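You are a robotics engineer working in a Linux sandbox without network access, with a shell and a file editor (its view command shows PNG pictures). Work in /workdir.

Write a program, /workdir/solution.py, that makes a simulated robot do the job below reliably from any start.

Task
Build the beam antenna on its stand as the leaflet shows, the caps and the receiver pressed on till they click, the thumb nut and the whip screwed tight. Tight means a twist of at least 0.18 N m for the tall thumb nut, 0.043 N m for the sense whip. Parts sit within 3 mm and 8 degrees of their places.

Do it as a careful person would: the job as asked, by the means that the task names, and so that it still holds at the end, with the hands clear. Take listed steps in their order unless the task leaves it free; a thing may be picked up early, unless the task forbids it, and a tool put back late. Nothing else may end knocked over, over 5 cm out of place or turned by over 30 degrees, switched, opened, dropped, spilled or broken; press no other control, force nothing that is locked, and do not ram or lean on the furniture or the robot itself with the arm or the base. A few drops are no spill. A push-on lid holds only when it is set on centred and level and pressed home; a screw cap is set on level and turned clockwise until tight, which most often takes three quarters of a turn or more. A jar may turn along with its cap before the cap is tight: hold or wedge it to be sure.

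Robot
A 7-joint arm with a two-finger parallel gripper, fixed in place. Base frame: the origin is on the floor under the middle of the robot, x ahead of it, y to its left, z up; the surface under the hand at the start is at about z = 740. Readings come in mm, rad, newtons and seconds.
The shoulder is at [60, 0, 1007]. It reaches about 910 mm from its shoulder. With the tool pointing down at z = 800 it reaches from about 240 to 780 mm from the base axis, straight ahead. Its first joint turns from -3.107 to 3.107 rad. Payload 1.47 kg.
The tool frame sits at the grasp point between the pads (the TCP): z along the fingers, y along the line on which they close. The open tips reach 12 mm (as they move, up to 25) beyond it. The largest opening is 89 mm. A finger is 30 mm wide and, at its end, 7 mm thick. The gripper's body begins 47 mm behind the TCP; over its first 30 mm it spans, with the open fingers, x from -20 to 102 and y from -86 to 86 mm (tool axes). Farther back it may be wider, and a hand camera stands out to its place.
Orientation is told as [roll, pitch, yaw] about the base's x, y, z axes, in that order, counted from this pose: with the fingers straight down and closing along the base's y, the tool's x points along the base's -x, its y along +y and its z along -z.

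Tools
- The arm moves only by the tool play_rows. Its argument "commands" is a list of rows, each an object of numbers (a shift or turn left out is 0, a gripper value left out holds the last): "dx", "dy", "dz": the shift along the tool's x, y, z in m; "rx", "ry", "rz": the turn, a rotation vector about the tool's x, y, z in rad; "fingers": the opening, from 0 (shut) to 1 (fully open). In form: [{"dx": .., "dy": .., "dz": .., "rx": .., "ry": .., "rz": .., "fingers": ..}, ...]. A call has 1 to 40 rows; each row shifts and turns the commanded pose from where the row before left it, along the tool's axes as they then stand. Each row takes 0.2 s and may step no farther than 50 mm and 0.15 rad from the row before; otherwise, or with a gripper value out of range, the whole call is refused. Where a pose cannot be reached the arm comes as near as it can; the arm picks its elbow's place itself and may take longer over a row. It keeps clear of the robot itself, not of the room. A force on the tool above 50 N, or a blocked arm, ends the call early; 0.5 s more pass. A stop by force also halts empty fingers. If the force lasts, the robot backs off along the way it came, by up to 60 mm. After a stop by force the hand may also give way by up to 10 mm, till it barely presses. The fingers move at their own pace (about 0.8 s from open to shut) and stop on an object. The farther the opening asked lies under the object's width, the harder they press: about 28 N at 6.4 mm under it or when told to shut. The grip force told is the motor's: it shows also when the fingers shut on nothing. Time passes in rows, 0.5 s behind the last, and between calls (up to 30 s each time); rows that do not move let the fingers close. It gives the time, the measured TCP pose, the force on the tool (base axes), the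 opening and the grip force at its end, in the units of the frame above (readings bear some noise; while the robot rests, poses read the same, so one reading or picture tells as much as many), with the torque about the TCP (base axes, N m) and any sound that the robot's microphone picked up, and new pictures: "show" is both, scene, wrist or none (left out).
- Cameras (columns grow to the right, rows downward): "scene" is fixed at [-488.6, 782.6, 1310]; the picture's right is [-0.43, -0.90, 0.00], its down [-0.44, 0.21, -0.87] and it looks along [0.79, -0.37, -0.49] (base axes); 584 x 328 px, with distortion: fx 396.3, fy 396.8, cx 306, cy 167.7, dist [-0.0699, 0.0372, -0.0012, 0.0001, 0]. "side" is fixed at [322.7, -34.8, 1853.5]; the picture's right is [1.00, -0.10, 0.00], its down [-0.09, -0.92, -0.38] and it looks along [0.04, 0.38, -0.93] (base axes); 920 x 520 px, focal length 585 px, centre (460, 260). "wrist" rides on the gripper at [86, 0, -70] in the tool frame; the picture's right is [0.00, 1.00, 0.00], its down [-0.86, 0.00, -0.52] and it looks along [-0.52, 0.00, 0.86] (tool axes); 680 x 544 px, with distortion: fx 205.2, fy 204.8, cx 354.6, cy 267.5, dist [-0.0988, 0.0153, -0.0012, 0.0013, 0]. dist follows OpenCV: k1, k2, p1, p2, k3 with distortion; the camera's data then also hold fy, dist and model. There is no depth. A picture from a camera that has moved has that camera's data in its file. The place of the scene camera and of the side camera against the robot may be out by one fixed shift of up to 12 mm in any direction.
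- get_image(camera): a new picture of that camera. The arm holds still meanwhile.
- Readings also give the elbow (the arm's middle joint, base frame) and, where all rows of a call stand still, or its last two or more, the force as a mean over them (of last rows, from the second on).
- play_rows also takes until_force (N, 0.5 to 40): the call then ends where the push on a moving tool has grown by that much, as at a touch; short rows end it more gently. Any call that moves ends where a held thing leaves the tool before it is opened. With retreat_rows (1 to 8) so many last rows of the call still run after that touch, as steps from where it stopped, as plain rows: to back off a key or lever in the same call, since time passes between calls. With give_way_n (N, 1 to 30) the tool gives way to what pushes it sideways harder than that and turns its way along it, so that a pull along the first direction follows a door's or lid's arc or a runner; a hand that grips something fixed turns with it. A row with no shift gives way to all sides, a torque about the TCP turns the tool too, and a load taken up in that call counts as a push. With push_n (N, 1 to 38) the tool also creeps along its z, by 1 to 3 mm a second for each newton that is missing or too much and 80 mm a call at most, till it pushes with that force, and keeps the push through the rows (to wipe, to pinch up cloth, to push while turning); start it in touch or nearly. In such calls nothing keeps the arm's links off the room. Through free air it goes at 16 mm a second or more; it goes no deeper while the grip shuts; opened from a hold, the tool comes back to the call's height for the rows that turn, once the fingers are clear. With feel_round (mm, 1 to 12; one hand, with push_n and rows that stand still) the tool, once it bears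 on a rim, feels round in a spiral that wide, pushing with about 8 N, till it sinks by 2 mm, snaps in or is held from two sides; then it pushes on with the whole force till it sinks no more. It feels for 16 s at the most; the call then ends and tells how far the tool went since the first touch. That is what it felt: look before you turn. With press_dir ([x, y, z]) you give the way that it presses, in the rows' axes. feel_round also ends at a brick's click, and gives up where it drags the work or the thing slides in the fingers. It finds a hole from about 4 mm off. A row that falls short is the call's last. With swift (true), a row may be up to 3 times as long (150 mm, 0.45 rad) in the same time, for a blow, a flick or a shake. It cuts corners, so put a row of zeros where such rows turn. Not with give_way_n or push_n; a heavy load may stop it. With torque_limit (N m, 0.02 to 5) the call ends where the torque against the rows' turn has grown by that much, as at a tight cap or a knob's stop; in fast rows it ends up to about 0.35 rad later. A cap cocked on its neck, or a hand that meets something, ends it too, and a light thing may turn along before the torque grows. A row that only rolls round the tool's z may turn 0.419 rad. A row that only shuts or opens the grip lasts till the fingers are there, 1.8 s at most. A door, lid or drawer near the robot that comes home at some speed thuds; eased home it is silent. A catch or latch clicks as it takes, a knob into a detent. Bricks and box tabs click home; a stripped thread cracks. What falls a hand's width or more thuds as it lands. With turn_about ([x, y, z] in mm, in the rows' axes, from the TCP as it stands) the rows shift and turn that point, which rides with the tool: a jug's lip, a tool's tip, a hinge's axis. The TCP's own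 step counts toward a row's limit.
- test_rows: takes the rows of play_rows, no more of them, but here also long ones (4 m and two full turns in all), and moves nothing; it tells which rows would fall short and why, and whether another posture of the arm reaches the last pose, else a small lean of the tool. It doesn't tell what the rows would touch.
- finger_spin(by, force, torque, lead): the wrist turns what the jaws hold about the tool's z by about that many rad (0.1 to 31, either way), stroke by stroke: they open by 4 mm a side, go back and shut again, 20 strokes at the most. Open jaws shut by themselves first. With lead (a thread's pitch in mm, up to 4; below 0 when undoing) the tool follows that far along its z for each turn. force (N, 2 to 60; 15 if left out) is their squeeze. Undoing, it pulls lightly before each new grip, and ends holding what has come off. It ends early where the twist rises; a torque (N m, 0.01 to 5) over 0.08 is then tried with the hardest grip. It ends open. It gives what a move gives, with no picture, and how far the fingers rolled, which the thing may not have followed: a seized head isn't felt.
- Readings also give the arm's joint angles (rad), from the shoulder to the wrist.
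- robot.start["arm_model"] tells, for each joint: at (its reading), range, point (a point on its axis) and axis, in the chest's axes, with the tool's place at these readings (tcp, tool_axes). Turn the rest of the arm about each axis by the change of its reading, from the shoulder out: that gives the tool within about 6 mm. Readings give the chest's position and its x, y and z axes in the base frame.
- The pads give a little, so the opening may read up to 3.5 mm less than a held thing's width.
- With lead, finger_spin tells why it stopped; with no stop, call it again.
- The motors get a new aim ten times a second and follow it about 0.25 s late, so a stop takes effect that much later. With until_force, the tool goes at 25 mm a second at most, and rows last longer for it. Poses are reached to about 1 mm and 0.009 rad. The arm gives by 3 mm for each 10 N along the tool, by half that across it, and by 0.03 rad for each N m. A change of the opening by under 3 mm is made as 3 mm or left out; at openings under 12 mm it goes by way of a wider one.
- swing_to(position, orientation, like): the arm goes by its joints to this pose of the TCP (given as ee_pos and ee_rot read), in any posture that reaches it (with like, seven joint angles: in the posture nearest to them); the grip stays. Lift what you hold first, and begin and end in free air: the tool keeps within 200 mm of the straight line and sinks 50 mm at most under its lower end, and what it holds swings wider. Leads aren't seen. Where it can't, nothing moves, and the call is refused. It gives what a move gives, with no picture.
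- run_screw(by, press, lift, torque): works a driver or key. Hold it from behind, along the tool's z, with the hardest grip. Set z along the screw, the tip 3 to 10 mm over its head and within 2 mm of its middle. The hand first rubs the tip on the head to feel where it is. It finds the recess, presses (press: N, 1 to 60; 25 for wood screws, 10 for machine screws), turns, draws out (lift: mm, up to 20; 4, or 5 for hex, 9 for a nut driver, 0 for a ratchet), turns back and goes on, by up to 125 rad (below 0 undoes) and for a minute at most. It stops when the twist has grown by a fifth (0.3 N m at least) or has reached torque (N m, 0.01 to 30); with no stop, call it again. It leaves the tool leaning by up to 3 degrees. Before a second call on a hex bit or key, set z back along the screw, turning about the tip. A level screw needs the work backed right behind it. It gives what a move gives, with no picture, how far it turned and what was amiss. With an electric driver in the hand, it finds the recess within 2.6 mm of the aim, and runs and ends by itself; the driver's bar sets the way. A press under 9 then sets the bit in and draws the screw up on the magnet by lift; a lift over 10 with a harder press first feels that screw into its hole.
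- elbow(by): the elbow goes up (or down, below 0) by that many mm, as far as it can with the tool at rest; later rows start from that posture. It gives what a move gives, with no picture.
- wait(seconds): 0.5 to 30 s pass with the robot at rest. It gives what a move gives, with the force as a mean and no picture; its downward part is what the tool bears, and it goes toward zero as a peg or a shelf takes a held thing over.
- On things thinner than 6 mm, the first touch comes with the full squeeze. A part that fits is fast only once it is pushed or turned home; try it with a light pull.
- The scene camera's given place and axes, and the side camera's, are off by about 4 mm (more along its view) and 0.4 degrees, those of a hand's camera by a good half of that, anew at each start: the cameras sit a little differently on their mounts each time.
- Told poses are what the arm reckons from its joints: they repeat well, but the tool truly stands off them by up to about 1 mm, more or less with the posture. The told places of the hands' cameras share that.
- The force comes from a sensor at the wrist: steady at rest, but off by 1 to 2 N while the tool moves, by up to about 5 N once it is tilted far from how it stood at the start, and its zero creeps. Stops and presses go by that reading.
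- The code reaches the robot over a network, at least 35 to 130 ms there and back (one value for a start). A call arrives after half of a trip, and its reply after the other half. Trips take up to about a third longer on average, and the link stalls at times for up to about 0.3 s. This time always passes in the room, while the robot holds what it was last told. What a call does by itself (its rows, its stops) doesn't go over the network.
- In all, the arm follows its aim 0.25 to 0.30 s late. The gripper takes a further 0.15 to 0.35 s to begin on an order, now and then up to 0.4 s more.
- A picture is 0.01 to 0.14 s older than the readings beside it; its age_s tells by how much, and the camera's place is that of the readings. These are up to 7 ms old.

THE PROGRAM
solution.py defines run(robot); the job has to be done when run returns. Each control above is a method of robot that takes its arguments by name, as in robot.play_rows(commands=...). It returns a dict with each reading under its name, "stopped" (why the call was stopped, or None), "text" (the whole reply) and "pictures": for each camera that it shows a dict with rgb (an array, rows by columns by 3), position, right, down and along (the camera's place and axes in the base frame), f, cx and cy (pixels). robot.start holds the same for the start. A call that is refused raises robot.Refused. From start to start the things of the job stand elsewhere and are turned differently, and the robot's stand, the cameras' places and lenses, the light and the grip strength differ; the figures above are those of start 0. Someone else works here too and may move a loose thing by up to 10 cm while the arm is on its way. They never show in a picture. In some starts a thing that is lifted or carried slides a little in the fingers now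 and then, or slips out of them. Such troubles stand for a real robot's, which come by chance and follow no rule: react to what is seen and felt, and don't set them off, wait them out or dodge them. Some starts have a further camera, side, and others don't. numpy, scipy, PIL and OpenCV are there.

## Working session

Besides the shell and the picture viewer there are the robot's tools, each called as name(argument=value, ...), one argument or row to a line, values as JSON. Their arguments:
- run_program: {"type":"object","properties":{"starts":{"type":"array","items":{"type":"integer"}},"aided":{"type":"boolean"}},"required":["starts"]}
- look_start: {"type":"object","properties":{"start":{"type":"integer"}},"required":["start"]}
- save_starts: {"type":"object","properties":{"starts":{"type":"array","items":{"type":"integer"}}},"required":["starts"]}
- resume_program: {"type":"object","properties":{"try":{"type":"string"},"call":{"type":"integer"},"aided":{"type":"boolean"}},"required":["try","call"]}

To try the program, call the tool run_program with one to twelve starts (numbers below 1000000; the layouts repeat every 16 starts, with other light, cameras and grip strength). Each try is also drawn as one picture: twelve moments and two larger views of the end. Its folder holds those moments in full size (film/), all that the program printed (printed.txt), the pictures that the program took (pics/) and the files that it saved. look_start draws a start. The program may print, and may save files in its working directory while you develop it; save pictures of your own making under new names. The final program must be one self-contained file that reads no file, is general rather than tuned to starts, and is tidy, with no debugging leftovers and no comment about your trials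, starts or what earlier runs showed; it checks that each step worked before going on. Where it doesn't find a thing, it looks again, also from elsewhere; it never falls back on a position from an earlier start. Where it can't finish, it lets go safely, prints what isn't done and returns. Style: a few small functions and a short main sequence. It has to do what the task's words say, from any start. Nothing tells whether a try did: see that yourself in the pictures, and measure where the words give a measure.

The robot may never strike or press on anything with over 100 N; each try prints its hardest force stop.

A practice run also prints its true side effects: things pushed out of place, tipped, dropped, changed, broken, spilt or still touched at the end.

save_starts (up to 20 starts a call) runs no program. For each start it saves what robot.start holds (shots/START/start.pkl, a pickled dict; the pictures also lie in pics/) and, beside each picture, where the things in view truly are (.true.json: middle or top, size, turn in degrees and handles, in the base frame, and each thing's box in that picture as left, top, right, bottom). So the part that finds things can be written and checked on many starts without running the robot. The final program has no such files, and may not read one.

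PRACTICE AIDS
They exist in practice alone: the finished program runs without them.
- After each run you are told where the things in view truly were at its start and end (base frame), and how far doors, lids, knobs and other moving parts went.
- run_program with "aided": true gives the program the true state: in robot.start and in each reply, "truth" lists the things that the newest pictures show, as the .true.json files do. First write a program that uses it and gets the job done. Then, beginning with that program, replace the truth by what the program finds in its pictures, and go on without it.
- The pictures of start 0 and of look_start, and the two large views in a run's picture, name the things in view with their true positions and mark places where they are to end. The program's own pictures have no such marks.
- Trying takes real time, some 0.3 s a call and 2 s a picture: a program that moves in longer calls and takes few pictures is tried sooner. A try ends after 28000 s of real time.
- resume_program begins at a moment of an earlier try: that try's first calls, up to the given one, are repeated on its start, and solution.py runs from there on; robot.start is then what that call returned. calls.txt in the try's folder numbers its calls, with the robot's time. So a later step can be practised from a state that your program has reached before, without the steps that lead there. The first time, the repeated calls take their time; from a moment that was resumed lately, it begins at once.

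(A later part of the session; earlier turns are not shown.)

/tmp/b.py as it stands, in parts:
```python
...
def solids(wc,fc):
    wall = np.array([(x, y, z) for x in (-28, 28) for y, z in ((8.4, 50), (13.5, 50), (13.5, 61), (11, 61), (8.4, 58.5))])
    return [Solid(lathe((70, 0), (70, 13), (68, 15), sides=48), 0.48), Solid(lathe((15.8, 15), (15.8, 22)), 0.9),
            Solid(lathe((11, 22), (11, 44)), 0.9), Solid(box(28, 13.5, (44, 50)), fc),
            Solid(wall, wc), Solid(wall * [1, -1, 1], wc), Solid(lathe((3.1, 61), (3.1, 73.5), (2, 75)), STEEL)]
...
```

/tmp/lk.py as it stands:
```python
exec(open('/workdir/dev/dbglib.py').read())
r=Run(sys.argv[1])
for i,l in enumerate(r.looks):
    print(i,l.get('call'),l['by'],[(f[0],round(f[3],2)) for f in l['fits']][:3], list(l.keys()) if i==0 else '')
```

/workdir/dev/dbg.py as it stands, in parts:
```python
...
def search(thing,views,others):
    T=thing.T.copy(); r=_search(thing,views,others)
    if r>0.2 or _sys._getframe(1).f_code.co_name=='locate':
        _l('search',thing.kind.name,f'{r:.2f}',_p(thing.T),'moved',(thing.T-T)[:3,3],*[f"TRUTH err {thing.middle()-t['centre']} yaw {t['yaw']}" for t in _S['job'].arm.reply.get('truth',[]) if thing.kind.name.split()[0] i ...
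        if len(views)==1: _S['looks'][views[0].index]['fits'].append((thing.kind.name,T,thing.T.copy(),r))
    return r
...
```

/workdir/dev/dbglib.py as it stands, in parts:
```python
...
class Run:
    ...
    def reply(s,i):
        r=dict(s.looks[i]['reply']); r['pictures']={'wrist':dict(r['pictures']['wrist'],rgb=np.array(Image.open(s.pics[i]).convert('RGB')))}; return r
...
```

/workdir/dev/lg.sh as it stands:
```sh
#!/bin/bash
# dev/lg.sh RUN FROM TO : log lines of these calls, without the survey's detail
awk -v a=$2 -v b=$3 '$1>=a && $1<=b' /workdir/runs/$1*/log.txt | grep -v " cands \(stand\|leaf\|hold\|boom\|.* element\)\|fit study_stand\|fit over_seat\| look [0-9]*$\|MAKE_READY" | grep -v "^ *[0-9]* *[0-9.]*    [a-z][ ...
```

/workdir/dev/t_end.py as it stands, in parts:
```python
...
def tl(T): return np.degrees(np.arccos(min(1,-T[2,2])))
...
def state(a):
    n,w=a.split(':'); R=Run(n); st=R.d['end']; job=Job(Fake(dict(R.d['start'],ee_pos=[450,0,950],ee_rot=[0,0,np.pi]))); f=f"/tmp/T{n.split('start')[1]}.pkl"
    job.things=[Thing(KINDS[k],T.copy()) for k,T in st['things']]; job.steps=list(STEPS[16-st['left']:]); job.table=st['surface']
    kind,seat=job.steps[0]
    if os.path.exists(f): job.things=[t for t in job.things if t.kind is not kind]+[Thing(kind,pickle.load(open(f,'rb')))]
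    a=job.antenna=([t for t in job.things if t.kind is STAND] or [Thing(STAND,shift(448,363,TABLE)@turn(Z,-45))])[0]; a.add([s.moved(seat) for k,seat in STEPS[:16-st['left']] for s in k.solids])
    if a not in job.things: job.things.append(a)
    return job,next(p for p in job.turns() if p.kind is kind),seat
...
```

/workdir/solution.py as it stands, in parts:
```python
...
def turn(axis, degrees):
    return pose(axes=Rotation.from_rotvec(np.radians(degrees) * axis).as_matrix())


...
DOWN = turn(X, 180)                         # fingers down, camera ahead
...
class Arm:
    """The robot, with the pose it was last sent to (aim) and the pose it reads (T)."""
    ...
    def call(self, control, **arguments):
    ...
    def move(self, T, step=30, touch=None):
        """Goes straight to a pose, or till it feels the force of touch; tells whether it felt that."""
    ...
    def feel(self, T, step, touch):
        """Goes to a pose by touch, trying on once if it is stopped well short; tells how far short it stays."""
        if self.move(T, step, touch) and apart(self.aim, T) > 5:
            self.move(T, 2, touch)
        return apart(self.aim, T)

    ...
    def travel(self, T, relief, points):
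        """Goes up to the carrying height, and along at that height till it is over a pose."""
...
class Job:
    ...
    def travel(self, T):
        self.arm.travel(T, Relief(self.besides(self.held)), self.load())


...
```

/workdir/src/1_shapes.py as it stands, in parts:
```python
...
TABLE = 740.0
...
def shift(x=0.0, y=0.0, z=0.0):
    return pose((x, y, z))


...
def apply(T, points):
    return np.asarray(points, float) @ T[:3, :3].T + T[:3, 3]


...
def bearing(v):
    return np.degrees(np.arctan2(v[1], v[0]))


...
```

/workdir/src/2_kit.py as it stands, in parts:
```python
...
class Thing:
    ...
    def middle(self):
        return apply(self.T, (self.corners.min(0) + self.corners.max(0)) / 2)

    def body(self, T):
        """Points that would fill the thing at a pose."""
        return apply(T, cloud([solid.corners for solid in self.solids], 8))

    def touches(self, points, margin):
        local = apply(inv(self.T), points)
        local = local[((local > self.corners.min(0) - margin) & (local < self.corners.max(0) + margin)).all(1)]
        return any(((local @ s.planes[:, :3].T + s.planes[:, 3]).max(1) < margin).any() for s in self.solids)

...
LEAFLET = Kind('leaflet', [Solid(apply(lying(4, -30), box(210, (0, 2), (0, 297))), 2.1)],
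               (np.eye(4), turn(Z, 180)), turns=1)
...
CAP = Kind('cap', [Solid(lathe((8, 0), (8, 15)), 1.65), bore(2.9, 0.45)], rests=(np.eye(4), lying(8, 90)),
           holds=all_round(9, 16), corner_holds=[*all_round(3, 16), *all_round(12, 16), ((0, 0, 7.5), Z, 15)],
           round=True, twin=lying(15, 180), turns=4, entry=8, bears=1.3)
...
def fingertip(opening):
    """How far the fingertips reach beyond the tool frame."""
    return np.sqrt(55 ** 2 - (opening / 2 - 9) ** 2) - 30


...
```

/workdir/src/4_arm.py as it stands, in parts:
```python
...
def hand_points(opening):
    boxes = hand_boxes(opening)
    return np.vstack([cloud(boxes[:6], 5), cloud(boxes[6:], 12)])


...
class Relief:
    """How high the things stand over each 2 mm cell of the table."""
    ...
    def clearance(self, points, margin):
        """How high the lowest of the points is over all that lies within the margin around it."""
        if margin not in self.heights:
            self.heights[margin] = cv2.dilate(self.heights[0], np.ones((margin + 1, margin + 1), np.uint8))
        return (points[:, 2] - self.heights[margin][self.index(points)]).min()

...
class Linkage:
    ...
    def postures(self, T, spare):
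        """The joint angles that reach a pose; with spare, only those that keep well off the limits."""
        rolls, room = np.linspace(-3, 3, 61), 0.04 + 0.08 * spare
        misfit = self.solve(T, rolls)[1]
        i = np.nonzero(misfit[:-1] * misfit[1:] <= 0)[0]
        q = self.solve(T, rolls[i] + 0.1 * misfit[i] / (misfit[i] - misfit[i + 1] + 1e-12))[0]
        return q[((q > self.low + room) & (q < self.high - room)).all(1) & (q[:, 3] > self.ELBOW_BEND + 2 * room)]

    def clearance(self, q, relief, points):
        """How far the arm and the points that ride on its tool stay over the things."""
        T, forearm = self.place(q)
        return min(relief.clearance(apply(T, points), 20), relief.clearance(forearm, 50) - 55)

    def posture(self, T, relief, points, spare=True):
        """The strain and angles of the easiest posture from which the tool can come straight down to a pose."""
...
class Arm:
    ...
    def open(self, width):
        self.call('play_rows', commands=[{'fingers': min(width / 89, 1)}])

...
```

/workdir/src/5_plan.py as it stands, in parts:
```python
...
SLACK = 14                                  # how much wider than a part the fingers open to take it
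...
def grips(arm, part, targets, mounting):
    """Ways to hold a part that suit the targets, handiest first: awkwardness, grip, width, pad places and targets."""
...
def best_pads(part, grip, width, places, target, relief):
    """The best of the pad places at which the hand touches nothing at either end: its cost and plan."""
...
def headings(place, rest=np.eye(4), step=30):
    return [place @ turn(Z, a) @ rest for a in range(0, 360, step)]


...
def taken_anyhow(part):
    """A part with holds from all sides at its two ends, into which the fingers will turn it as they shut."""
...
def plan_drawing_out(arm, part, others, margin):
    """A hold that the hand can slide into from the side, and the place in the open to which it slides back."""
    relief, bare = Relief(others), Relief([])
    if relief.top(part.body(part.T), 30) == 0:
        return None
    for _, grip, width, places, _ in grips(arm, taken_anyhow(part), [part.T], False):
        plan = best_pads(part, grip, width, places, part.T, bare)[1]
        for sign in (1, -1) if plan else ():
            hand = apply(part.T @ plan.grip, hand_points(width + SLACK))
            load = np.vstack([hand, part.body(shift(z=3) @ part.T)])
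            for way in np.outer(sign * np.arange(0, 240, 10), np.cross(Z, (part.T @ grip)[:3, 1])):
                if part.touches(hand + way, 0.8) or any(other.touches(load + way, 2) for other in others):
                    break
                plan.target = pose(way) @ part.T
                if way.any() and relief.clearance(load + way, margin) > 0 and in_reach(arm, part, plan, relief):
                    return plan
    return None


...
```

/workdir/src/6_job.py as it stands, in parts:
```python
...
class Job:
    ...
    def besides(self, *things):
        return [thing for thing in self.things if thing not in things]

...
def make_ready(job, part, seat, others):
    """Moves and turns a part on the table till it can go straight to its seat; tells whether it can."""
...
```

```bash
cd /workdir; dev/lg.sh 048_start97 0 560 | cut -c1-190 | grep -v ' \. \|refit\|INSERT\|CARRY\|RELEASE\|LOCATE\|LOOK_\|inspect\|INSPECT\|fit insert\|element\|PRESS' | awk '$1>=20' | head -120
```

```text
24 search whip 0.69 [329.7 352.3 748.2] y-110.6 t93.0 moved [ 0.72 -0.32 -0.  ]
27 plan width 10.3 grip [-0.0 24.6 47.9] y90.0 t48.0 target [442.0 420.0 740.0] y60.0 t0.0
29 SETBACK the held thing left the tool; the commanded pose is now the measured one
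29 LET_GO
31 SURVEY
50 REVIEW
50 cands whip 0.81:[337.9 404.8 748.3] y-64.8 t93.0 0.36:[244.1 -176.9 748.5] y2.2 t93.0 0.14:[330.0 402.4 740.0] y180.0 t0.0
50 STUDY_STAND
57 STUDY whip[337.9 404.9 748.3] y-64.2 t93.0
64 cands whip 0.68:[338.4 404.3 748.4] y-65.0 t93.0 0.27:[310.4 389.3 748.4] y120.6 t93.0
64 propped whip
64 search whip 0.68 [338.4 404.3 748.2] y-64.9 t93.1 moved [ 0.49 -0.65 -0.04]
64 search whip 0.21 [333.2 401.5 739.8] y-180.0 t0.3 moved [ 0.81  1.12 -0.12]
64 search whip 0.68 [338.4 404.3 748.3] y-65.0 t93.0 moved [ 0.   -0.02 -0.08]
64 search whip 0.28 [313.2 392.5 748.2] y115.3 t92.9 moved [ 2.76  3.24 -0.19]
64 LAY_OUT
64 RESTAGE whip[338.4 404.3 748.2] y-64.9 t93.1
64 GRASP whip[338.4 404.3 748.2] y-64.9 t93.1
69 search whip 0.66 [338.0 404.4 748.2] y-64.6 t93.1 moved [-0.34  0.12 -0.  ]
72 plan width 10.3 grip [-0.0 21.5 40.9] y-90.0 t93.1 target [440.0 418.0 748.5] y-30.0 t93.0
77 fit carry whip 0.46 [440.2 416.9 760.5] y-30.1 t92.6 moved [ 0.4  -0.43 -0.32] turned 0.6 
80 RESTAGE whip[440.0 418.0 748.5] y-30.0 t93.0
80 GRASP whip[440.0 418.0 748.5] y-30.0 t93.0
86 search whip 0.58 [438.7 418.4 748.5] y-29.5 t93.0 moved [-1.26  0.44 -0.03]
89 plan width 10.3 grip [-0.0 24.1 48.3] y90.0 t48.0 target [440.0 418.0 740.0] y60.0 t0.0
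95 fit carry whip 0.59 [440.5 418.2 752.0] y60.0 t0.2 moved [0.22 0.52 0.53] turned 0.2 
98 RESTAGE cap[723.9 322.8 739.5] y-90.0 t0.0
98 GRASP cap[723.9 322.8 739.5] y-90.0 t0.0
103 search cap 0.66 [725.5 322.9 739.5] y-90.0 t0.0 moved [1.68 0.14 0.  ]
106 plan width 16 grip [-0.5 -1.8 31.3] y-105.0 t15.0 target [454.0 352.0 740.0] y135.0 t0.0
109 SETBACK the held thing left the tool; the commanded pose is now the measured one
109 LET_GO
111 SURVEY
129 REVIEW
129 cands cap 0.63:[756.4 305.8 740.0] y90.0 t0.0 0.33:[760.9 312.8 748.0] y-6.7 t90.0
129 STUDY_STAND
136 STUDY cap[756.4 305.9 740.0] y90.0 t0.0
143 cands cap 0.32:[767.0 303.4 748.0] y-98.9 t90.0 0.25:[759.5 304.7 739.9] y-90.0 t0.0
143 propped cap
143 search cap 0.48 [759.0 304.7 739.8] y90.0 t0.0 moved [ 2.63 -1.22 -0.14]
143 search cap 0.47 [758.9 304.7 739.7] y-90.0 t0.0 moved [-0.59  0.04 -0.19]
143 search cap 0.64 [766.9 303.3 748.0] y-101.3 t90.0 moved [-0.04 -0.15  0.  ]
143 LAY_OUT
143 RESTAGE cap[515.3 227.2 739.2] y-0.0 t0.0
143 GRASP cap[515.3 227.2 739.2] y-0.0 t0.0
148 search cap 0.67 [516.2 227.4 739.2] y0.0 t0.0 moved [0.9  0.22 0.  ]
151 plan width 16 grip [-0.2 0.2 28.9] y-45.0 t0.0 target [616.0 268.0 740.0] y75.0 t0.0
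156 fit carry cap 0.32 [615.7 267.5 753.5] y75.0 t0.2 moved [-0.35 -0.55  1.54] turned 0.1 
159 RESTAGE cap[285.6 89.4 739.6] y-180.0 t0.0
159 GRASP cap[285.6 89.4 739.6] y-180.0 t0.0
165 search cap 0.72 [285.4 90.5 739.6] y-180.0 t0.0 moved [-0.15  1.03  0.  ]
168 plan width 16 grip [-3.3 -1.9 30.7] y-150.0 t7.5 target [612.0 -208.0 740.0] y120.0 t0.0
178 fit carry cap 0.41 [611.8 -208.1 752.6] y119.9 t0.0 moved [-0.23 -0.15  0.47] turned 0.2 
189 plan width 22 grip [0.0 -0.2 28.0] y-90.0 t0.2 target [446.0 -130.0 740.0] y0.0 t0.0
197 RESTAGE thumb nut[425.4 113.1 747.4] y-171.4 t78.2
197 GRASP thumb nut[425.4 113.1 747.4] y-171.4 t78.2
202 search thumb nut 0.36 [425.6 112.9 747.4] y-171.5 t78.2 moved [ 0.25 -0.18  0.  ]
205 plan width 25 grip [-0.0 19.3 39.9] y90.0 t40.7 target [438.0 158.0 740.0] y-90.0 t0.0
209 fit carry thumb nut 0.67 [438.4 158.0 753.8] y-90.2 t0.2 moved [ 0.58 -0.46  1.36] turned 0.3 
212 MOUNT_NEXT boom
212 GRASP boom[342.4 90.5 740.2] y-91.0 t1.3
217 search boom 0.61 [342.6 90.5 740.1] y-90.9 t0.7 moved [ 0.19  0.09 -0.08]
220 plan width 16 grip [-50.0 0.0 28.7] y180.0 t0.0 target [522.4 39.8 789.9] y-89.9 t0.1
226 fit carry boom 0.45 [522.5 40.0 826.9] y-89.8 t0.2 moved [ 0.08 -0.15 -0.12] turned 0.1 
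231 MOUNT_NEXT thumb nut
231 GRASP thumb nut[438.0 158.0 740.0] y-90.0 t0.0
236 search thumb nut 0.82 [437.7 157.9 740.0] y-90.0 t0.0 moved [-0.33 -0.09  0.  ]
239 plan width 25 grip [-0.2 0.0 46.9] y180.0 t0.0 target [522.8 39.2 806.0] y-179.8 t0.0
244 fit carry thumb nut 0.77 [523.0 38.9 827.0] y-179.6 t0.4 moved [ 0.19 -0.2  -0.02] turned 0.2 
246 SCREW
267 plan width 22 grip [0.0 0.1 28.0] y90.0 t0.1 target [521.8 189.6 805.7] y-89.7 t0.2
292 plan width 22 grip [0.0 -0.0 28.3] y90.0 t0.1 target [522.3 136.6 805.8] y-89.7 t0.2
315 plan width 22 grip [0.0 -0.2 27.8] y-90.0 t0.0 target [522.5 83.6 805.9] y90.3 t0.2
335 plan width 22 grip [-0.0 -0.3 28.2] y-90.0 t0.3 target [522.6 -4.2 806.1] y90.2 t0.1
357 plan width 22 grip [0.0 -0.4 27.2] y-90.0 t0.0 target [522.6 -70.0 806.2] y90.2 t0.1
379 plan width 22 grip [-0.0 -0.1 28.2] y90.0 t0.2 target [522.7 -136.4 806.1] y-89.8 t0.1
390 MOUNT_NEXT cap
390 GRASP cap[612.0 -208.0 740.0] y120.0 t0.0
395 search cap 0.53 [612.5 -208.5 740.0] y120.0 t0.0 moved [ 0.54 -0.5  -0.  ]
398 plan width 16 grip [0.4 0.4 27.1] y-135.0 t0.0 target [522.5 -137.0 820.2] y105.1 t0.1
403 fit carry cap 0.34 [522.5 -137.2 839.9] y105.1 t0.2 moved [ 0.06  0.   -0.53] turned 0.0 
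419 MOUNT_NEXT cap
419 GRASP cap[616.0 268.0 740.0] y75.0 t0.0
424 search cap 0.70 [617.1 267.2 740.0] y75.0 t0.0 moved [ 1.13 -0.8  -0.  ]
427 plan width 16 grip [0.1 0.3 27.3] y-105.0 t0.0 target [522.4 -70.8 820.0] y105.0 t0.1
435 fit carry cap 0.35 [522.1 -71.5 840.7] y105.1 t0.1 moved [-0.3  -0.07  0.86] turned 0.2 
450 MOUNT_NEXT cap
450 GRASP cap[447.2 281.1 739.2] y-180.0 t0.0
455 search cap 0.73 [448.0 281.1 739.2] y-180.0 t0.0 moved [ 0.8   0.02 -0.  ]
458 plan width 16 grip [-3.5 -2.0 29.5] y-150.0 t0.0 target [522.3 -4.4 820.0] y150.1 t0.1
465 fit carry cap 0.47 [521.8 -4.9 841.1] y150.2 t0.3 moved [-0.23 -0.34  0.43] turned 0.1 
479 MOUNT_NEXT cap
479 GRASP cap[523.4 295.3 739.1] y90.0 t0.0
484 search cap 0.69 [524.0 295.9 739.1] y90.0 t0.0 moved [ 0.52  0.61 -0.  ]
487 plan width 16 grip [3.6 -0.0 29.0] y-0.0 t0.0 target [522.3 83.7 820.0] y0.1 t0.1
493 fit carry cap 0.44 [522.0 82.9 840.9] y0.3 t0.2 moved [-0.2  -0.41  0.39] turned 0.1 
507 MOUNT_NEXT cap
507 GRASP cap[389.5 278.5 739.5] y-180.0 t0.0
512 search cap 0.78 [390.0 278.9 739.5] y-180.0 t0.0 moved [ 0.44  0.42 -0.  ]
515 plan width 16 grip [0.3 0.0 29.5] y180.0 t0.0 target [522.1 136.6 819.9] y-149.9 t0.1
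521 fit carry cap 0.38 [521.8 136.6 840.4] y-149.9 t0.1 moved [ 0.01 -0.47  0.41] turned 0.0 
536 MOUNT_NEXT cap
536 SETBACK there is no way to take the cap
536 LET_GO
537 SURVEY
555 REVIEW
555 LAY_OUT
555 MOUNT_NEXT cap
555 SETBACK there is no way to take the cap
555 LET_GO
555 SURVEY
```

```bash
cd /workdir; cat dev/t_end.py; cat dev/t_noway.py; cat dev/env.py
```

```text
# dev/t_end.py RUN:kindword ... : planner on the end state of a run (pose from /tmp/T<start>.pkl if there)
exec(open('/workdir/dev/t_drop.py').read().split('word,where,N')[0])
def tl(T): return np.degrees(np.arccos(min(1,-T[2,2])))
def restage(job,part,poses):
    plan=plan_move(job.arm,part,poses,Relief(job.besides(part))); out.append(f'R{tl(part.T@plan.grip):.0f}/{tl(plan.target@plan.grip):.0f}w{plan.width:.0f}g{plan.gap:.0f}z{plan.target[2,2]:.0f}'); part.T=plan.target
def draw_out(job,part,plan): out.append(f'D{tl(part.T@plan.grip):.0f}w{plan.width:.0f}l{apart(part.T,plan.target):.0f}'); part.T=plan.target
def state(a):
    n,w=a.split(':'); R=Run(n); st=R.d['end']; job=Job(Fake(dict(R.d['start'],ee_pos=[450,0,950],ee_rot=[0,0,np.pi]))); f=f"/tmp/T{n.split('start')[1]}.pkl"
    job.things=[Thing(KINDS[k],T.copy()) for k,T in st['things']]; job.steps=list(STEPS[16-st['left']:]); job.table=st['surface']
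    kind,seat=job.steps[0]
    if os.path.exists(f): job.things=[t for t in job.things if t.kind is not kind]+[Thing(kind,pickle.load(open(f,'rb')))]
    a=job.antenna=([t for t in job.things if t.kind is STAND] or [Thing(STAND,shift(448,363,TABLE)@turn(Z,-45))])[0]; a.add([s.moved(seat) for k,seat in STEPS[:16-st['left']] for s in k.solids])
    if a not in job.things: job.things.append(a)
    return job,next(p for p in job.turns() if p.kind is kind),seat
if sys.argv[0].endswith('t_end.py'):
  for a in sys.argv[1:]:
    job,part,seat=state(a); out=[]; t0=time.time(); res=make_ready(job,part,seat,job.besides(part))
    print('ok  ' if res else 'FAIL',a,*out,f'{time.time()-t0:.0f}s',flush=True)
# dev/t_noway.py RUN_startS CALL kindword : why has the planner no grasp for the part after the look at CALL
exec(open('/workdir/dev/t_drop.py').read().split('word,where,N')[0])
def at(n,call):
    R=Run(n); i=max(i for i,l in enumerate(R.looks) if l['call']<=call); L=R.looks[i]; st=L['state']
    job=Job(Fake(dict(R.d['start'],ee_pos=L['reply']['ee_pos'],ee_rot=L['reply']['ee_rot'])))
    job.things=R.things(i); job.steps=list(STEPS[16-st['left']:]); job.table=st['surface']; job.antenna=[t for t in job.things if t.kind is STAND][0]
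    return R,L,job
import sys,glob,time,pickle,json,os
os.environ['OMP_NUM_THREADS']='1'; os.environ['OPENBLAS_NUM_THREADS']='1'
for f in sorted(glob.glob('/workdir/src/*.py')): exec(compile(open(f).read(),f,'exec'))
np.set_printoptions(precision=2,suppress=True,linewidth=170); cv2.setNumThreads(1)
if 'tool_pose' not in globals():
    def tool_pose(reply): return pose(reply['ee_pos'],Rotation.from_euler('xyz',reply['ee_rot']).as_matrix()@np.diag([-1.,1,-1]))
def truths(s):
    out={}
    for f in glob.glob(f'/workdir/shots/{s}/pics/*.true.json'):
        for t in json.load(open(f))['things']: out[t['name'],tuple(t['centre'])]=t
    return list(out.values())
def middle(th): return apply(th.T,(th.corners.min(0)+th.corners.max(0))/2)
def tiles(ims,cols,f='/tmp/v.png'):
    h=max(i.shape[0] for i in ims); w=max(i.shape[1] for i in ims)
    ims=[cv2.copyMakeBorder(i,0,h-i.shape[0],0,w-i.shape[1],0) for i in ims]
    while len(ims)%cols: ims.append(np.zeros_like(ims[0]))
    cv2.imwrite(f,np.vstack([np.hstack(ims[i:i+cols]) for i in range(0,len(ims),cols)]))
def over(view,things,others=(),size=400,half=None,text='',at=None,focus=None):
    os_=[o for t in things for o in outlines(t,[view],[*things,*others],focus)]
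    uv=np.vstack([o.uv for o in os_]) if os_ else np.array([[340.,260]])
    c=(uv.min(0)+uv.max(0))/2 if at is None else view.project(np.array([at]))[0]
    half=half or max(np.ptp(uv,axis=0).max()/2+8,20); k=size/2/half
    M=np.array([[k,0,size/2-c[0]*k],[0,k,size/2-c[1]*k]])
    im=cv2.warpAffine((np.clip(view.image[:,:,::-1]*0.55,0,1)**0.8*255).astype(np.uint8),M,(size,size),flags=cv2.INTER_CUBIC)
    for o in os_:
        for u,a in zip(o.uv,o.agreement()): cv2.circle(im,tuple((M@np.r_[u,1]).round().astype(int)),1,(0,255,255) if a>0.4 else (0,0,255),-1)
    cv2.putText(im,text,(4,14),0,0.45,(255,255,0),1)
    return im
```

View /workdir/runs/048_start97/film.png

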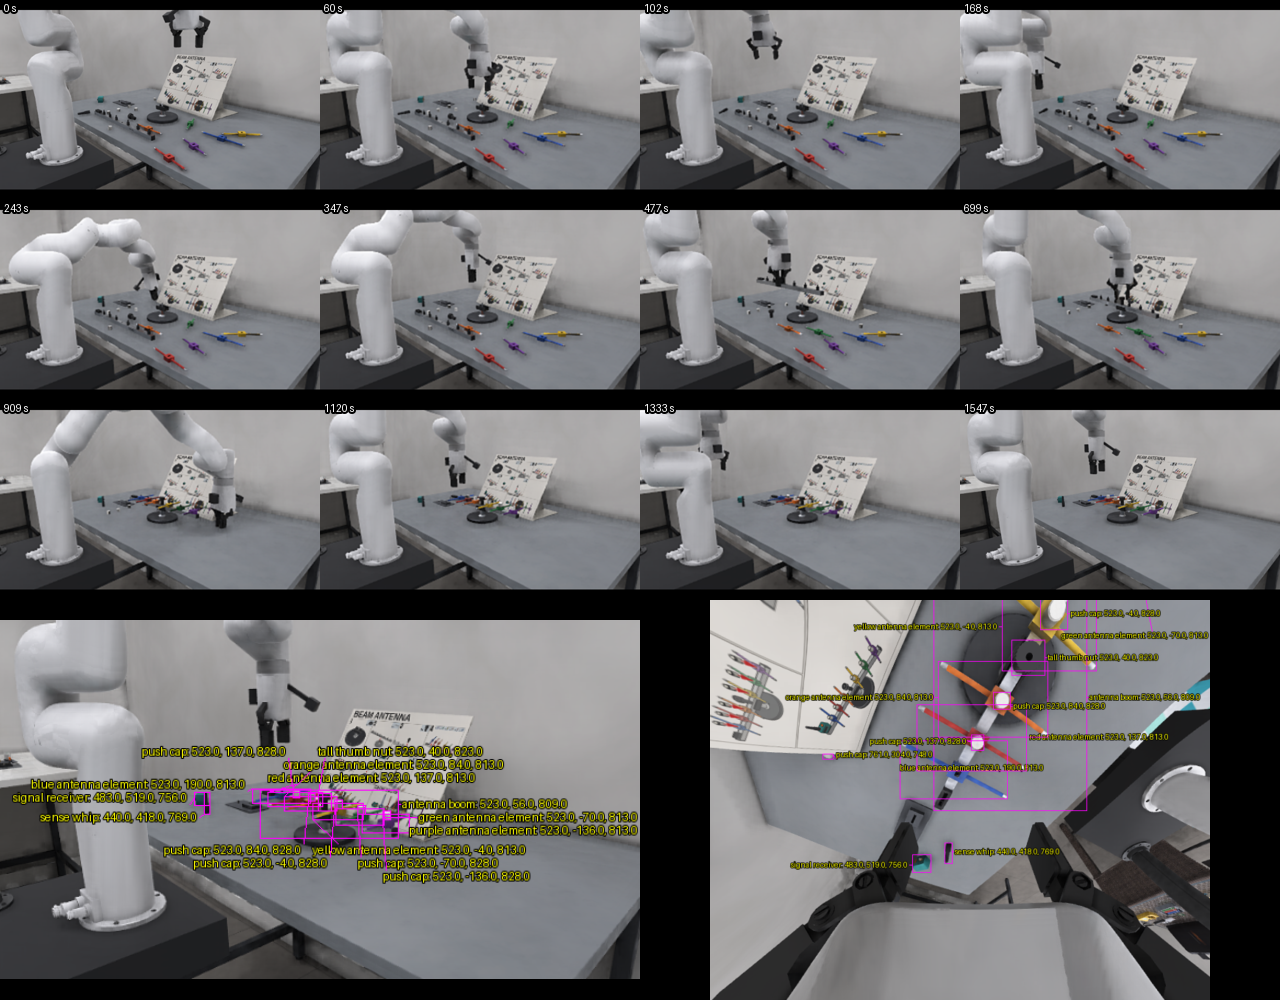

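```bash
cd /workdir; cat > /tmp/d97.py <<'E'
import sys; sys.argv=['x']
exec(open('/workdir/dev/t_end.py').read())
job,part,seat=state('048_start97:cap')
for t in job.things: print(t.kind.name,t.T[:3,3],bearing(t.T[:,0]))
lf=[t for t in job.things if t.kind is LEAFLET][0]; print('cap in leaflet',apply(inv(lf.T),part.middle()), part.T[:3,2], bearing(part.middle()),norm(part.middle()[:2]))
arm=job.arm; now=Relief(job.besides(part)); bare=Relief([])
targets=headings(shift(440,200,TABLE),CAP.rests[1])
for cost,grip,width,places,ends in grips(arm,part,targets,False):
    T=part.T@grip; P=T@shift(z=5-fingertip(width))
    s=arm.linkage.posture(P,now,hand_points(width+SLACK))[0]; s2=arm.linkage.posture(P,bare,hand_points(width+SLACK))[0]; s3=len(arm.linkage.postures(P,0.4)),len(arm.linkage.postures(P,0))
    if s3[1]: print(f'w{width} tilt {tl(T):.0f} dir {bearing(T[:,2]):.0f} cam {bearing(-T[:,0]):.0f} strain {s:.1f} {s2:.1f}',s3,'pads',best_pads(part,grip,width,places,ends[0],now)[0],best_pads(part,grip,width,places,ends[0],bare)[0], 'loose',arm.linkage.posture(P,now,hand_points(width+SLACK),spare=0.4)[0],arm.linkage.posture(P,now,hand_points(width+SLACK),spare=0)[0])
E
python3 /tmp/d97.py | cut -c1-150 | head -70; grep -n "def posture(" -A12 src/4_arm.py
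```

```text
robot [ 60.1    0.08 740.  ] 0.0
leaflet [675.68  71.61 740.46] -96.80245248622626
holder [552.01 393.34 739.76] -89.50093686623984
receiver [469.94 528.63 755.13] 52.12098980574378
whip [439.27 417.23 739.83] 59.999989612515755
cap [762.47 305.56 748.18] -104.71538715898456
stand [522.8   39.73 740.72] -89.78084437727662
cap in leaflet [-243.62   51.09    7.35] [-0.97  0.25 -0.  ] 22.15020731936469 815.4415367157442
w16 tilt 15 dir -15 cam 165 strain inf 0.8 (1, 1) pads inf 1.0811094636404888 loose inf inf
w16 tilt 15 dir -15 cam -15 strain inf 1.1 (1, 1) pads inf 1.0811094636404888 loose inf inf
w16 tilt 23 dir -15 cam 165 strain inf 0.4 (1, 1) pads inf 1.4581127663508402 loose inf inf
w16 tilt 23 dir -15 cam -15 strain inf 0.6 (1, 1) pads inf 1.4581127663508402 loose inf inf
w16 tilt 30 dir -15 cam 165 strain inf 0.3 (1, 1) pads inf 1.7310943886592374 loose inf inf
w16 tilt 15 dir -15 cam 165 strain inf inf (1, 1) pads inf 1.0765154987763637 loose inf inf
w16 tilt 15 dir -15 cam 165 strain inf 0.7 (1, 1) pads inf 1.0834064460725514 loose inf inf
w15 tilt 15 dir 75 cam -105 strain inf inf (1, 1) pads inf 1.0977044165798233 loose inf inf
w15 tilt 15 dir 75 cam 75 strain inf inf (1, 1) pads inf 1.0977044165798233 loose inf inf
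w16 tilt 30 dir -15 cam -15 strain inf 0.5 (1, 1) pads inf 1.7310943886592374 loose inf inf
w16 tilt 15 dir -15 cam -15 strain inf inf (1, 1) pads inf 1.0765154987763637 loose inf inf
w16 tilt 15 dir -15 cam -15 strain inf 1.0 (1, 1) pads inf 1.0834064460725514 loose inf inf
w16 tilt 38 dir -15 cam 165 strain inf 0.3 (1, 1) pads inf 1.9612730678009176 loose inf inf
w16 tilt 23 dir -15 cam 165 strain inf 0.4 (1, 1) pads inf 1.453518801486715 loose inf inf
w16 tilt 23 dir -15 cam 165 strain inf 0.4 (1, 1) pads inf 1.4604097487829026 loose inf inf
w15 tilt 23 dir 75 cam -105 strain inf 0.7 (1, 1) pads inf 1.4744785126739632 loose inf inf
w15 tilt 23 dir 75 cam 75 strain inf 0.8 (1, 1) pads inf 1.4744785126739632 loose inf inf
w16 tilt 38 dir -15 cam -15 strain inf 0.5 (1, 1) pads inf 1.9612730678009176 loose inf inf
w16 tilt 23 dir -15 cam -15 strain inf 0.7 (1, 1) pads inf 1.453518801486715 loose inf inf
w16 tilt 23 dir -15 cam -15 strain inf 0.6 (1, 1) pads inf 1.4604097487829026 loose inf inf
w16 tilt 45 dir -15 cam 165 strain inf 0.4 (1, 1) pads inf 1.9585018702593766 loose inf inf
w16 tilt 30 dir -15 cam 165 strain inf 0.3 (1, 1) pads inf 1.7265004237951123 loose inf inf
w16 tilt 30 dir -15 cam 165 strain inf 0.3 (1, 1) pads inf 1.7333913710913 loose inf inf
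w15 tilt 30 dir 75 cam -105 strain inf 0.5 (1, 1) pads inf 1.7471439961590793 loose inf inf
w15 tilt 30 dir 75 cam 75 strain inf 0.6 (1, 1) pads inf 1.7471439961590793 loose inf inf
w16 tilt 30 dir -15 cam -15 strain inf 0.5 (1, 1) pads inf 1.7265004237951123 loose inf inf
w16 tilt 30 dir -15 cam -15 strain inf 0.5 (1, 1) pads inf 1.7333913710913 loose inf inf
w16 tilt 53 dir -15 cam 165 strain inf 0.5 (1, 1) pads inf 1.8926376935351366 loose inf 0.5013076528959347
w16 tilt 38 dir -15 cam 165 strain inf 0.3 (1, 1) pads inf 1.9566791029367925 loose inf inf
w16 tilt 38 dir -15 cam 165 strain inf 0.3 (1, 1) pads inf 1.9635700502329803 loose inf inf
w15 tilt 38 dir 75 cam -105 strain inf 0.5 (1, 1) pads inf 1.9769257714981356 loose inf inf
w15 tilt 38 dir 75 cam 75 strain inf 0.5 (1, 1) pads inf 1.9769257714981356 loose inf inf
w16 tilt 38 dir -15 cam -15 strain inf 0.5 (1, 1) pads inf 1.9566791029367925 loose inf inf
w16 tilt 38 dir -15 cam -15 strain inf 0.4 (1, 1) pads inf 1.9635700502329803 loose inf inf
w16 tilt 60 dir -15 cam 165 strain inf 0.6 (1, 1) pads inf 1.785279719466518 loose inf 0.6127962296521968
w16 tilt 45 dir -15 cam 165 strain inf 0.4 (1, 1) pads inf 1.9539079053952515 loose inf inf
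w16 tilt 45 dir -15 cam 165 strain inf 0.4 (1, 1) pads inf 1.9607988526914393 loose inf 0.4006188969127743
w15 tilt 45 dir 75 cam -105 strain inf 0.5 (1, 1) pads inf 1.9736844728989704 loose inf inf
w16 tilt 53 dir -15 cam 165 strain inf 0.5 (1, 1) pads inf 1.8880437286710114 loose inf inf
w16 tilt 53 dir -15 cam 165 strain inf 0.5 (1, 1) pads inf 1.8949346759671992 loose 0.5000573159310653 0.5000573159310653
w16 tilt 68 dir -15 cam 165 strain inf inf (1, 1) pads inf 1.638264872755142 loose inf inf
w15 tilt 53 dir 75 cam -105 strain inf 0.6 (1, 1) pads inf 1.907283866557878 loose inf inf
w16 tilt 60 dir -15 cam 165 strain inf 0.6 (1, 1) pads inf 1.7806857546023929 loose inf inf
w16 tilt 60 dir -15 cam 165 strain inf 0.6 (1, 1) pads inf 1.7875767018985806 loose inf 0.6115059937815335
w15 tilt 60 dir 75 cam -105 strain inf 0.6 (1, 1) pads inf 1.7993327110460906 loose inf inf
w16 tilt 75 dir -15 cam 165 strain inf inf (1, 1) pads inf 1.421900045009204 loose inf inf
w16 tilt 68 dir -15 cam 165 strain inf inf (1, 1) pads inf 1.633670907891017 loose inf inf
w16 tilt 68 dir -15 cam 165 strain inf inf (1, 1) pads inf 1.6405618551872048 loose inf inf
w15 tilt 68 dir 75 cam -104 strain inf inf (1, 1) pads inf 1.6516780805640816 loose inf inf
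w16 tilt 75 dir -15 cam 165 strain inf inf (1, 1) pads inf 1.417306080145079 loose inf inf
w16 tilt 75 dir -15 cam 165 strain inf inf (1, 1) pads inf 1.4241970274412667 loose inf inf
w15 tilt 75 dir 75 cam -104 strain inf inf (1, 1) pads inf 1.4346375293460691 loose inf inf
94:    def posture(self, T, relief, points, spare=True):
95-        """The strain and angles of the easiest posture from which the tool can come straight down to a pose."""
96-        def strain(low, top):
97-            return 0.06 * top[6] ** 2 + 0.1 * top[4] ** 2 + max(-top[5], 0) + 0.15 / (low[3] - self.ELBOW_BEND) ** 2
98-
99-        options = [(strain(q, top), top)
100-                   for q in self.postures(T, spare) if relief.clearance(self.place(q)[1], 50) > 72 + 16 * spare
101-                   for top in self.postures(lifted(T, points), spare)
102-                   if abs(top - q).max() < 1.1 - 0.3 * spare and self.clearance(top, relief, points) > 10 + 10 * spare]
103-        return min(options, key=lambda option: option[0], default=(np.inf, None))
104-
105-    def legs(self, a, b, stride):
106-        """Postures from one to another, one swing apart; in each the tool goes no farther than the stride."""
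```

```bash
cd /workdir; cat dev/t_drop.py; nproc; cat > /tmp/d97b.py <<'E'
import sys; sys.argv=['x']
exec(open('/workdir/dev/t_end.py').read())
src=open('/workdir/src/5_plan.py').read().replace('part.body(part.T), 30) == 0','part.body(part.T), 120) == 0'); exec(src)
job,part,seat=state('048_start97:cap'); out=[]; t0=time.time()
print(make_ready(job,part,seat,job.besides(part)),out,time.time()-t0)
E
python3 /tmp/d97b.py
```

```text
# dev/t_drop.py KINDWORD near|open N seed : random drop poses, planner only
exec(open('/workdir/dev/dbglib.py').read())
class Fake:
    class Refused(Exception): pass
    def __init__(s,start): s.start=start
word,where,N,seed=sys.argv[1],sys.argv[2],int(sys.argv[3]),int(sys.argv[4]); rng=np.random.default_rng(seed)
def tl(T): return np.degrees(np.arccos(min(1,-T[2,2])))
def restage(job,part,poses):
    plan=plan_move(job.arm,part,poses,Relief(job.besides(part))); out.append(f'R{tl(part.T@plan.grip):.0f}/{tl(plan.target@plan.grip):.0f}w{plan.width:.0f}g{plan.gap:.0f}'); part.T=plan.target
def draw_out(job,part,plan): out.append(f'D{tl(part.T@plan.grip):.0f}w{plan.width:.0f}l{apart(part.T,plan.target):.0f}'); part.T=plan.target
runs=[Run(os.path.basename(d)) for d in sorted(glob.glob('/workdir/runs/03[34]_start*'))]; ok=0; ims=[]
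for n in range(N):
    while True:
        R=runs[rng.integers(len(runs))]; ms=[st for name,c,st in R.d['marks'] if name=='mount_next' and word in STEPS[16-st['left']][0].name]
        if ms: break
    st=ms[rng.integers(len(ms))]; job=Job(Fake(dict(R.d['start'],ee_pos=[450,0,950],ee_rot=[0,0,np.pi])))
    job.things=[Thing(KINDS[k],T.copy()) for k,T in st['things']]; job.steps=list(STEPS[16-st['left']:]); job.table=st.get('surface',None) if 'surface' in st else np.load(f"/workdir/data/table{R.dir.split('start')[-1]}.npy")
    a=job.antenna=[t for t in job.things if t.kind is STAND][0]; a.add([s.moved(seat) for k,seat in STEPS[:16-st['left']] for s in k.solids])
    kind,seat=job.steps[0]; part=next(p for p in job.turns() if p.kind is kind); job.things=[t for t in job.things if t is part or t.kind is not kind]; T0=part.T; rests=[*kind.rests,*kind.falls]+([lying(15,180)] if kind is CAP else [])
    while True:
        k=rng.integers(len(rests)) if len(sys.argv)<6 else int(sys.argv[5])
        xy=apply(a.T,(rng.uniform(-260,230),rng.uniform(-120,120),0))[:2] if where=='near' else T0[:2,3]+rng.uniform(0,0.5)*(a.T-T0)[:2,3]+rng.normal(0,35,2)
        part.T=shift(*xy,TABLE)@turn(Z,rng.uniform(0,360))@rests[k]
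        if not any(o.touches(part.body(part.T),0) for o in job.besides(part)): break
    out=[]; t0=time.time(); loc=apply(inv(a.T),part.T[:3,3])[:2].round(); r=norm(part.T[:2,3]); hd=bearing((inv(a.T)@part.T)[:,2 if k and kind.round else 0])
    T1=part.T; res=make_ready(job,part,seat,job.besides(part)); ok+=res
    print('ok  ' if res else 'FAIL',R.dir[-7:],16-st['left'],'rest',k,loc,f'r{r:.0f} h{hd:.0f}',*out,f'{time.time()-t0:.0f}s',flush=True)
    if not res:
        part.T=T1; h,c=from_above(job.things,grid(a.T[:3,3],330,1.5,TABLE)); h2,_=from_above([part],grid(a.T[:3,3],330,1.5,TABLE)); im=np.uint8(np.clip(np.nan_to_num(c)[:,:,::-1]*130,0,255)); im[h2>TABLE]=(255,0,255); cv2.putText(im,f'{n} {R.dir[-7:]} {k}',(4,14),0,0.5,(0,255,255),1); ims.append(im)
if ims: tiles(ims,4,f'/tmp/f_{word}.png')
print(word,where,ok,'of',N)
2
False [] 10.27419662475586
```

```bash
cd /workdir; cat > /tmp/d97c.py <<'E'
import sys; sys.argv=['x']
exec(open('/workdir/dev/t_end.py').read())
job,part,seat=state('048_start97:cap'); others=job.besides(part)
arm=job.arm; now=Relief(others); bare=Relief([])
for cost,grip,width,places,ends in grips(arm,taken_anyhow(part),[part.T],False):
    plan=best_pads(part,grip,width,places,part.T,bare)[1]
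    if not plan: continue
    T=part.T@plan.grip; hand=apply(T,hand_points(width+SLACK))
    if len(arm.linkage.postures(T,0)) and not any(o.touches(hand,2) for o in others):
        m=max(m for m in (2,5,10,20,40) if not any(o.touches(hand,m) for o in others))
        print(f'w{width} tilt {tl(T):.0f} dir {bearing(T[:,2]):.0f} cam {bearing(-T[:,0]):.0f} margin {m} relief {now.clearance(hand,2):.1f}',[round(arm.linkage.posture(T,r,hand_points(width+SLACK),spare=s)[0],1) for r,s in ((now,1),(now,0.4),(now,0),(bare,0.4))])
E
python3 /tmp/d97c.py | cut -c1-150 | sed 's/np.float64//g' | sort -k3,3n | awk 'NR%2' | head -60
```

```text
(no output)
```

```bash
cd /workdir; cat > /tmp/d97c.py <<'E'
import sys; sys.argv=['x']
exec(open('/workdir/dev/t_end.py').read())
job,part,seat=state('048_start97:cap'); others=job.besides(part)
arm=job.arm; now=Relief(others); bare=Relief([]); lf=others[1]
G=grips(arm,taken_anyhow(part),[part.T],False); print(len(G)); n=m=0
for cost,grip,width,places,ends in G:
    plan=best_pads(part,grip,width,places,part.T,bare)[1]
    if not plan: continue
    n+=1
    T=part.T@plan.grip; hand=apply(T,hand_points(width+SLACK))
    if len(arm.linkage.postures(T,0)):
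        m+=1; loc=apply(inv(lf.T),hand); s=lf.solids[0]; d=(loc@s.planes[:,:3].T+s.planes[:,3]).max(1)
        if d.min()>-0.5 or tl(T)>50: print(f'w{width} tilt {tl(T):.0f} dir {bearing(T[:,2]):.0f} cam {bearing(-T[:,0]):.0f} dist {d.min():.1f} at {hand_points(width+SLACK)[d.argmin()].round()} relief {now.clearance(hand,2):.1f}',[round(arm.linkage.posture(T,r,hand_points(width+SLACK),spare=s)[0],1) for r,s in ((now,1),(now,0.4),(now,0),(bare,0.4))])
print(n,m)
E
python3 /tmp/d97c.py | cut -c1-170 | sed 's/np.float64//g' | awk 'NR%2' | head -40; python3 /tmp/lk.py 048_start97 | sed -n 30,42p | cut -c1-60
```

```text
128
w16 tilt 38 dir -15 cam -15 dist 0.0 at [-10. -37. -25.] relief -37.6 [inf, inf, inf, (0.5)]
w16 tilt 30 dir -15 cam -15 dist -0.4 at [-10. -38. -36.] relief -56.2 [inf, inf, inf, (0.6)]
w16 tilt 60 dir -15 cam 165 dist 1.3 at [  0.  37. -18.] relief -17.0 [inf, inf, inf, (0.6)]
w16 tilt 53 dir -15 cam 165 dist -0.9 at [ 19.  38. -25.] relief -33.7 [inf, inf, inf, (0.5)]
w16 tilt 68 dir -15 cam 165 dist -0.0 at [ 19.  37. -11.] relief -18.6 [inf, inf, inf, (0.7)]
w16 tilt 60 dir -15 cam 165 dist 1.8 at [ 19.  37. -18.] relief -26.4 [inf, inf, inf, (0.6)]
w15 tilt 60 dir 75 cam -105 dist -1.0 at [ 58.  22. -79.] relief -162.9 [inf, inf, inf, (0.6)]
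w16 tilt 68 dir -15 cam 165 dist -0.2 at [ 19.  37. -18.] relief -29.3 [inf, inf, inf, (0.7)]
w15 tilt 68 dir 75 cam -104 dist -1.0 at [ -17.   40. -239.] relief -171.6 [inf, inf, inf, (0.7)]
w16 tilt 75 dir -15 cam 165 dist 0.8 at [ 10.  37. -11.] relief -19.7 [inf, inf, inf, inf]
128 52
29 117 look_round [] 
30 119 look_round [] 
31 121 look_round [] 
32 123 look_round [] 
33 125 look_closely [] 
34 127 look_closely [] 
35 129 look_closely [] 
36 132 look_closely [] 
37 134 look_closely [] 
38 136 look_closely [] 
39 139 look_closely [] 
40 141 look_closely [] 
41 143 look_closely [] 
```

```bash
cd /workdir; cat > /tmp/slips.py <<'E'
import glob,re,numpy as np
P=r'\[(-?[\d.]+) (-?[\d.]+) (-?[\d.]+)\]'
for f in sorted(glob.glob('/workdir/runs/04[235678]*/log.txt')+glob.glob('/workdir/runs/039*/log.txt')):
    L=open(f).read().split('\n')
    for i,l in enumerate(L):
        if 'SETBACK' in l and ('left the tool' in l or 'sit right' in l):
            g=max(j for j in range(i) if 'GRASP' in L[j]); name=re.search(r'GRASP ([a-z ]+)\[',L[g]).group(1)
            c=max(j for j in range(i) if L[j].strip().endswith('CARRY'))
            calls=[x for x in L[c:i] if ' . ' in x]
            k=next((k for k,x in enumerate(calls) if float(re.search(r' o ([\d.]+)',x).group(1))<3 or 'left' in x),len(calls)-1)
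            p0=np.array(re.search(P,[x for x in L[:c] if ' . ' in x][-1]).groups(),float); p=np.array(re.search(P,calls[k]).groups(),float)
            s=next((x for x in L[i:i+400] if 'STUDY '+name in x),None)
            q=np.array(re.search(P,s).groups(),float) if s else None
            print(f.split('/')[-2][:13].ljust(13),name[:9].ljust(9),'mount' if 'INSERT' in L[c-1] else 'stage',k,calls[k].split('.')[2].split()[0] if 0 else calls[k].split(' . ')[1][:8],f'up {p[2]-p0[2]:.0f} along {np.hypot(*(p-p0)[:2]):.0f}', 'rest %.0f from slip, %.0f from start, z %.0f'%(np.hypot(*(q-p)[:2]),np.hypot(*(q-p0)[:2]),q[2]) if s else 'LOST','thud' if any('thud' in x for x in L[c:i+3]) else '')
E
python3 /tmp/slips.py
```

```text
039_start17   cap       mount 3 play_ n1 up 100 along 515 rest 90 from slip, 466 from start, z 740 
039_start22   cap       stage 0 play_ n5 up 134 along 1 rest 81 from slip, 80 from start, z 755 
039_start27   whip      stage 0 play_ n5 up 136 along 0 rest 34 from slip, 35 from start, z 749 thud
039_start27   yellow el mount 1 swing [5 up 135 along 167 rest 58 from slip, 111 from start, z 740 thud
039_start27   purple el mount 0 play_ n5 up 135 along 1 rest 1 from slip, 1 from start, z 740 thud
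039_start27   purple el mount 1 swing [4 up 136 along 73 rest 34 from slip, 39 from start, z 740 thud
039_start29   boom      mount 0 play_ n5 up 105 along 1 rest 48 from slip, 49 from start, z 740 
039_start31   green ele stage 0 play_ n5 up 106 along 0 rest 39 from slip, 39 from start, z 739 
039_start31   receiver  stage 1 swing [6 up 135 along 49 rest 10 from slip, 57 from start, z 756 
042_start50   blue elem mount 0 play_ n5 up 135 along 0 rest 14 from slip, 14 from start, z 740 thud
042_start53   cap       stage 0 play_ n5 up 135 along 1 rest 89 from slip, 89 from start, z 740 
042_start56   receiver  stage 1 swing [4 up 160 along 131 rest 62 from slip, 70 from start, z 756 thud
042_start59   whip      stage 2 swing [2 up 147 along 270 rest 737 from slip, 586 from start, z 748 thud
042_start59   cap       mount 4 play_ n1 up 100 along 577 rest 574 from slip, 4 from start, z 740 
043_start60   orange el mount 0 play_ n5 up 104 along 1 rest 29 from slip, 28 from start, z 740 
043_start64   whip      mount 0 play_ n5 up 136 along 0 rest 1 from slip, 1 from start, z 740 
043_start65   whip      stage 3 play_ n5 up 33 along 151 rest 26 from slip, 167 from start, z 740 thud
043_start66   thumb nut mount 1 swing [5 up 138 along 76 rest 38 from slip, 92 from start, z 747 thud
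043_start66   thumb nut stage 2 swing [6 up 140 along 51 rest 45 from slip, 85 from start, z 747 thud
045_start75   cap       stage 0 play_ n5 up 135 along 0 rest 19 from slip, 19 from start, z 740 thud
045_start75   thumb nut stage 3 play_ n5 up 20 along 193 rest 64 from slip, 249 from start, z 748 
045_start82   whip      stage 2 play_ n5 up 12 along 128 rest 46 from slip, 128 from start, z 748 
046_start85   boom      mount 0 play_ n5 up 134 along 0 rest 49 from slip, 49 from start, z 740 thud
046_start85   boom      mount 1 swing [3 up 145 along 39 rest 47 from slip, 61 from start, z 740 thud
046_start85   cap       mount 8 play_ n1 up 102 along 425 rest 425 from slip, 1 from start, z 740 
046_start91   cap       stage 1 swing [5 up 135 along 1 rest 181 from slip, 180 from start, z 740 thud
046_start91   orange el mount 1 swing [6 up 145 along 68 rest 13 from slip, 58 from start, z 740 thud
046_start91   purple el mount 1 swing [4 up 137 along 67 rest 4 from slip, 63 from start, z 740 
046_start94   cap       mount 1 swing [5 up 140 along 75 rest 227 from slip, 281 from start, z 740 
048_start100  cap       stage 4 play_ n1 up 13 along 93 rest 108 from slip, 15 from start, z 740 
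048_start107  whip      mount 1 swing [4 up 136 along 1 rest 9 from slip, 9 from start, z 748 thud
048_start96   green ele mount 0 play_ n5 up 137 along 0 rest 1 from slip, 1 from start, z 739 thud
048_start96   cap       mount 1 swing [4 up 135 along 269 rest 155 from slip, 262 from start, z 740 
048_start97   whip      stage 1 swing [3 up 143 along 35 rest 29 from slip, 65 from start, z 748 thud
048_start97   cap       stage 2 swing [5 up 133 along 128 rest 165 from slip, 37 from start, z 740 thud
048_start98   boom      mount 0 play_ n5 up 136 along 1 rest 45 from slip, 44 from start, z 740 
048_start98   boom      mount 0 play_ n5 up 136 along 0 rest 45 from slip, 45 from start, z 740 
048_start99   cap       stage 3 swing [1 up 135 along 221 rest 132 from slip, 93 from start, z 751 thud
048_start99   cap       stage 0 play_ n5 up 135 along 0 rest 178 from slip, 177 from start, z 740 
```

```bash
cd /workdir; cat > /tmp/drop.py <<'E'
def run(robot):
    arm=Arm(robot); bare=Relief([]); caps={tuple(t['centre']) for t in robot.start['truth'] if 'cap' in t['name']}
    caps=[np.array(c) for c in sorted(caps) if 330<norm(c[:2])<720]; out=[]
    def seen():
        arm.call('play_rows',commands=[{}],show='both'); return [t for t in arm.reply['truth'] if 'cap' in t['name']]
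    for i,c in enumerate(caps):
      for rep in range(3):
        h=(30,55,135)[rep] if i%2 else (55,30,135)[rep]
        T=shift(c[0],c[1],TABLE+27.6)@turn(Z,bearing(c))@DOWN
        try:
            arm.open(30); arm.travel(T,bare,hand_points(30)); arm.move(shift(z=45)@T); before=seen()
            me=min(before,key=lambda t:norm(np.array(t['centre'])-c))
            if norm(np.array(me['centre'])-c)>8: break
            c=np.array(me['centre']); T=shift(c[0],c[1],TABLE+27.6)@turn(Z,bearing(c))@DOWN; arm.move(shift(z=45)@T)
            if arm.feel(T,5,4)>4: break
            arm.open(0); arm.move(shift(z=h)@T); arm.open(30); arm.call('wait',seconds=5); arm.move(shift(z=200)@T)
            after=[t for t in seen() if all(norm(np.array(t['centre'])-b['centre'])>3 for b in before if b is not me)]
            t=min(after,key=lambda t:norm(np.array(t['centre'])-c)); d=norm((np.array(t['centre'])-c)[:2]); out.append((h,round(d),t.get('tilt',0))); c=np.array(t['centre'])
            if 20<t.get('tilt',0)<160 or d>60: break
        except (Setback,ValueError) as e: out.append((h,str(e)[:20])); break
    print(sorted(out,key=lambda e:e[0]))
E
cat src/*.py > solution.py; cat /tmp/drop.py >> solution.py
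```

```text
(no output)
```

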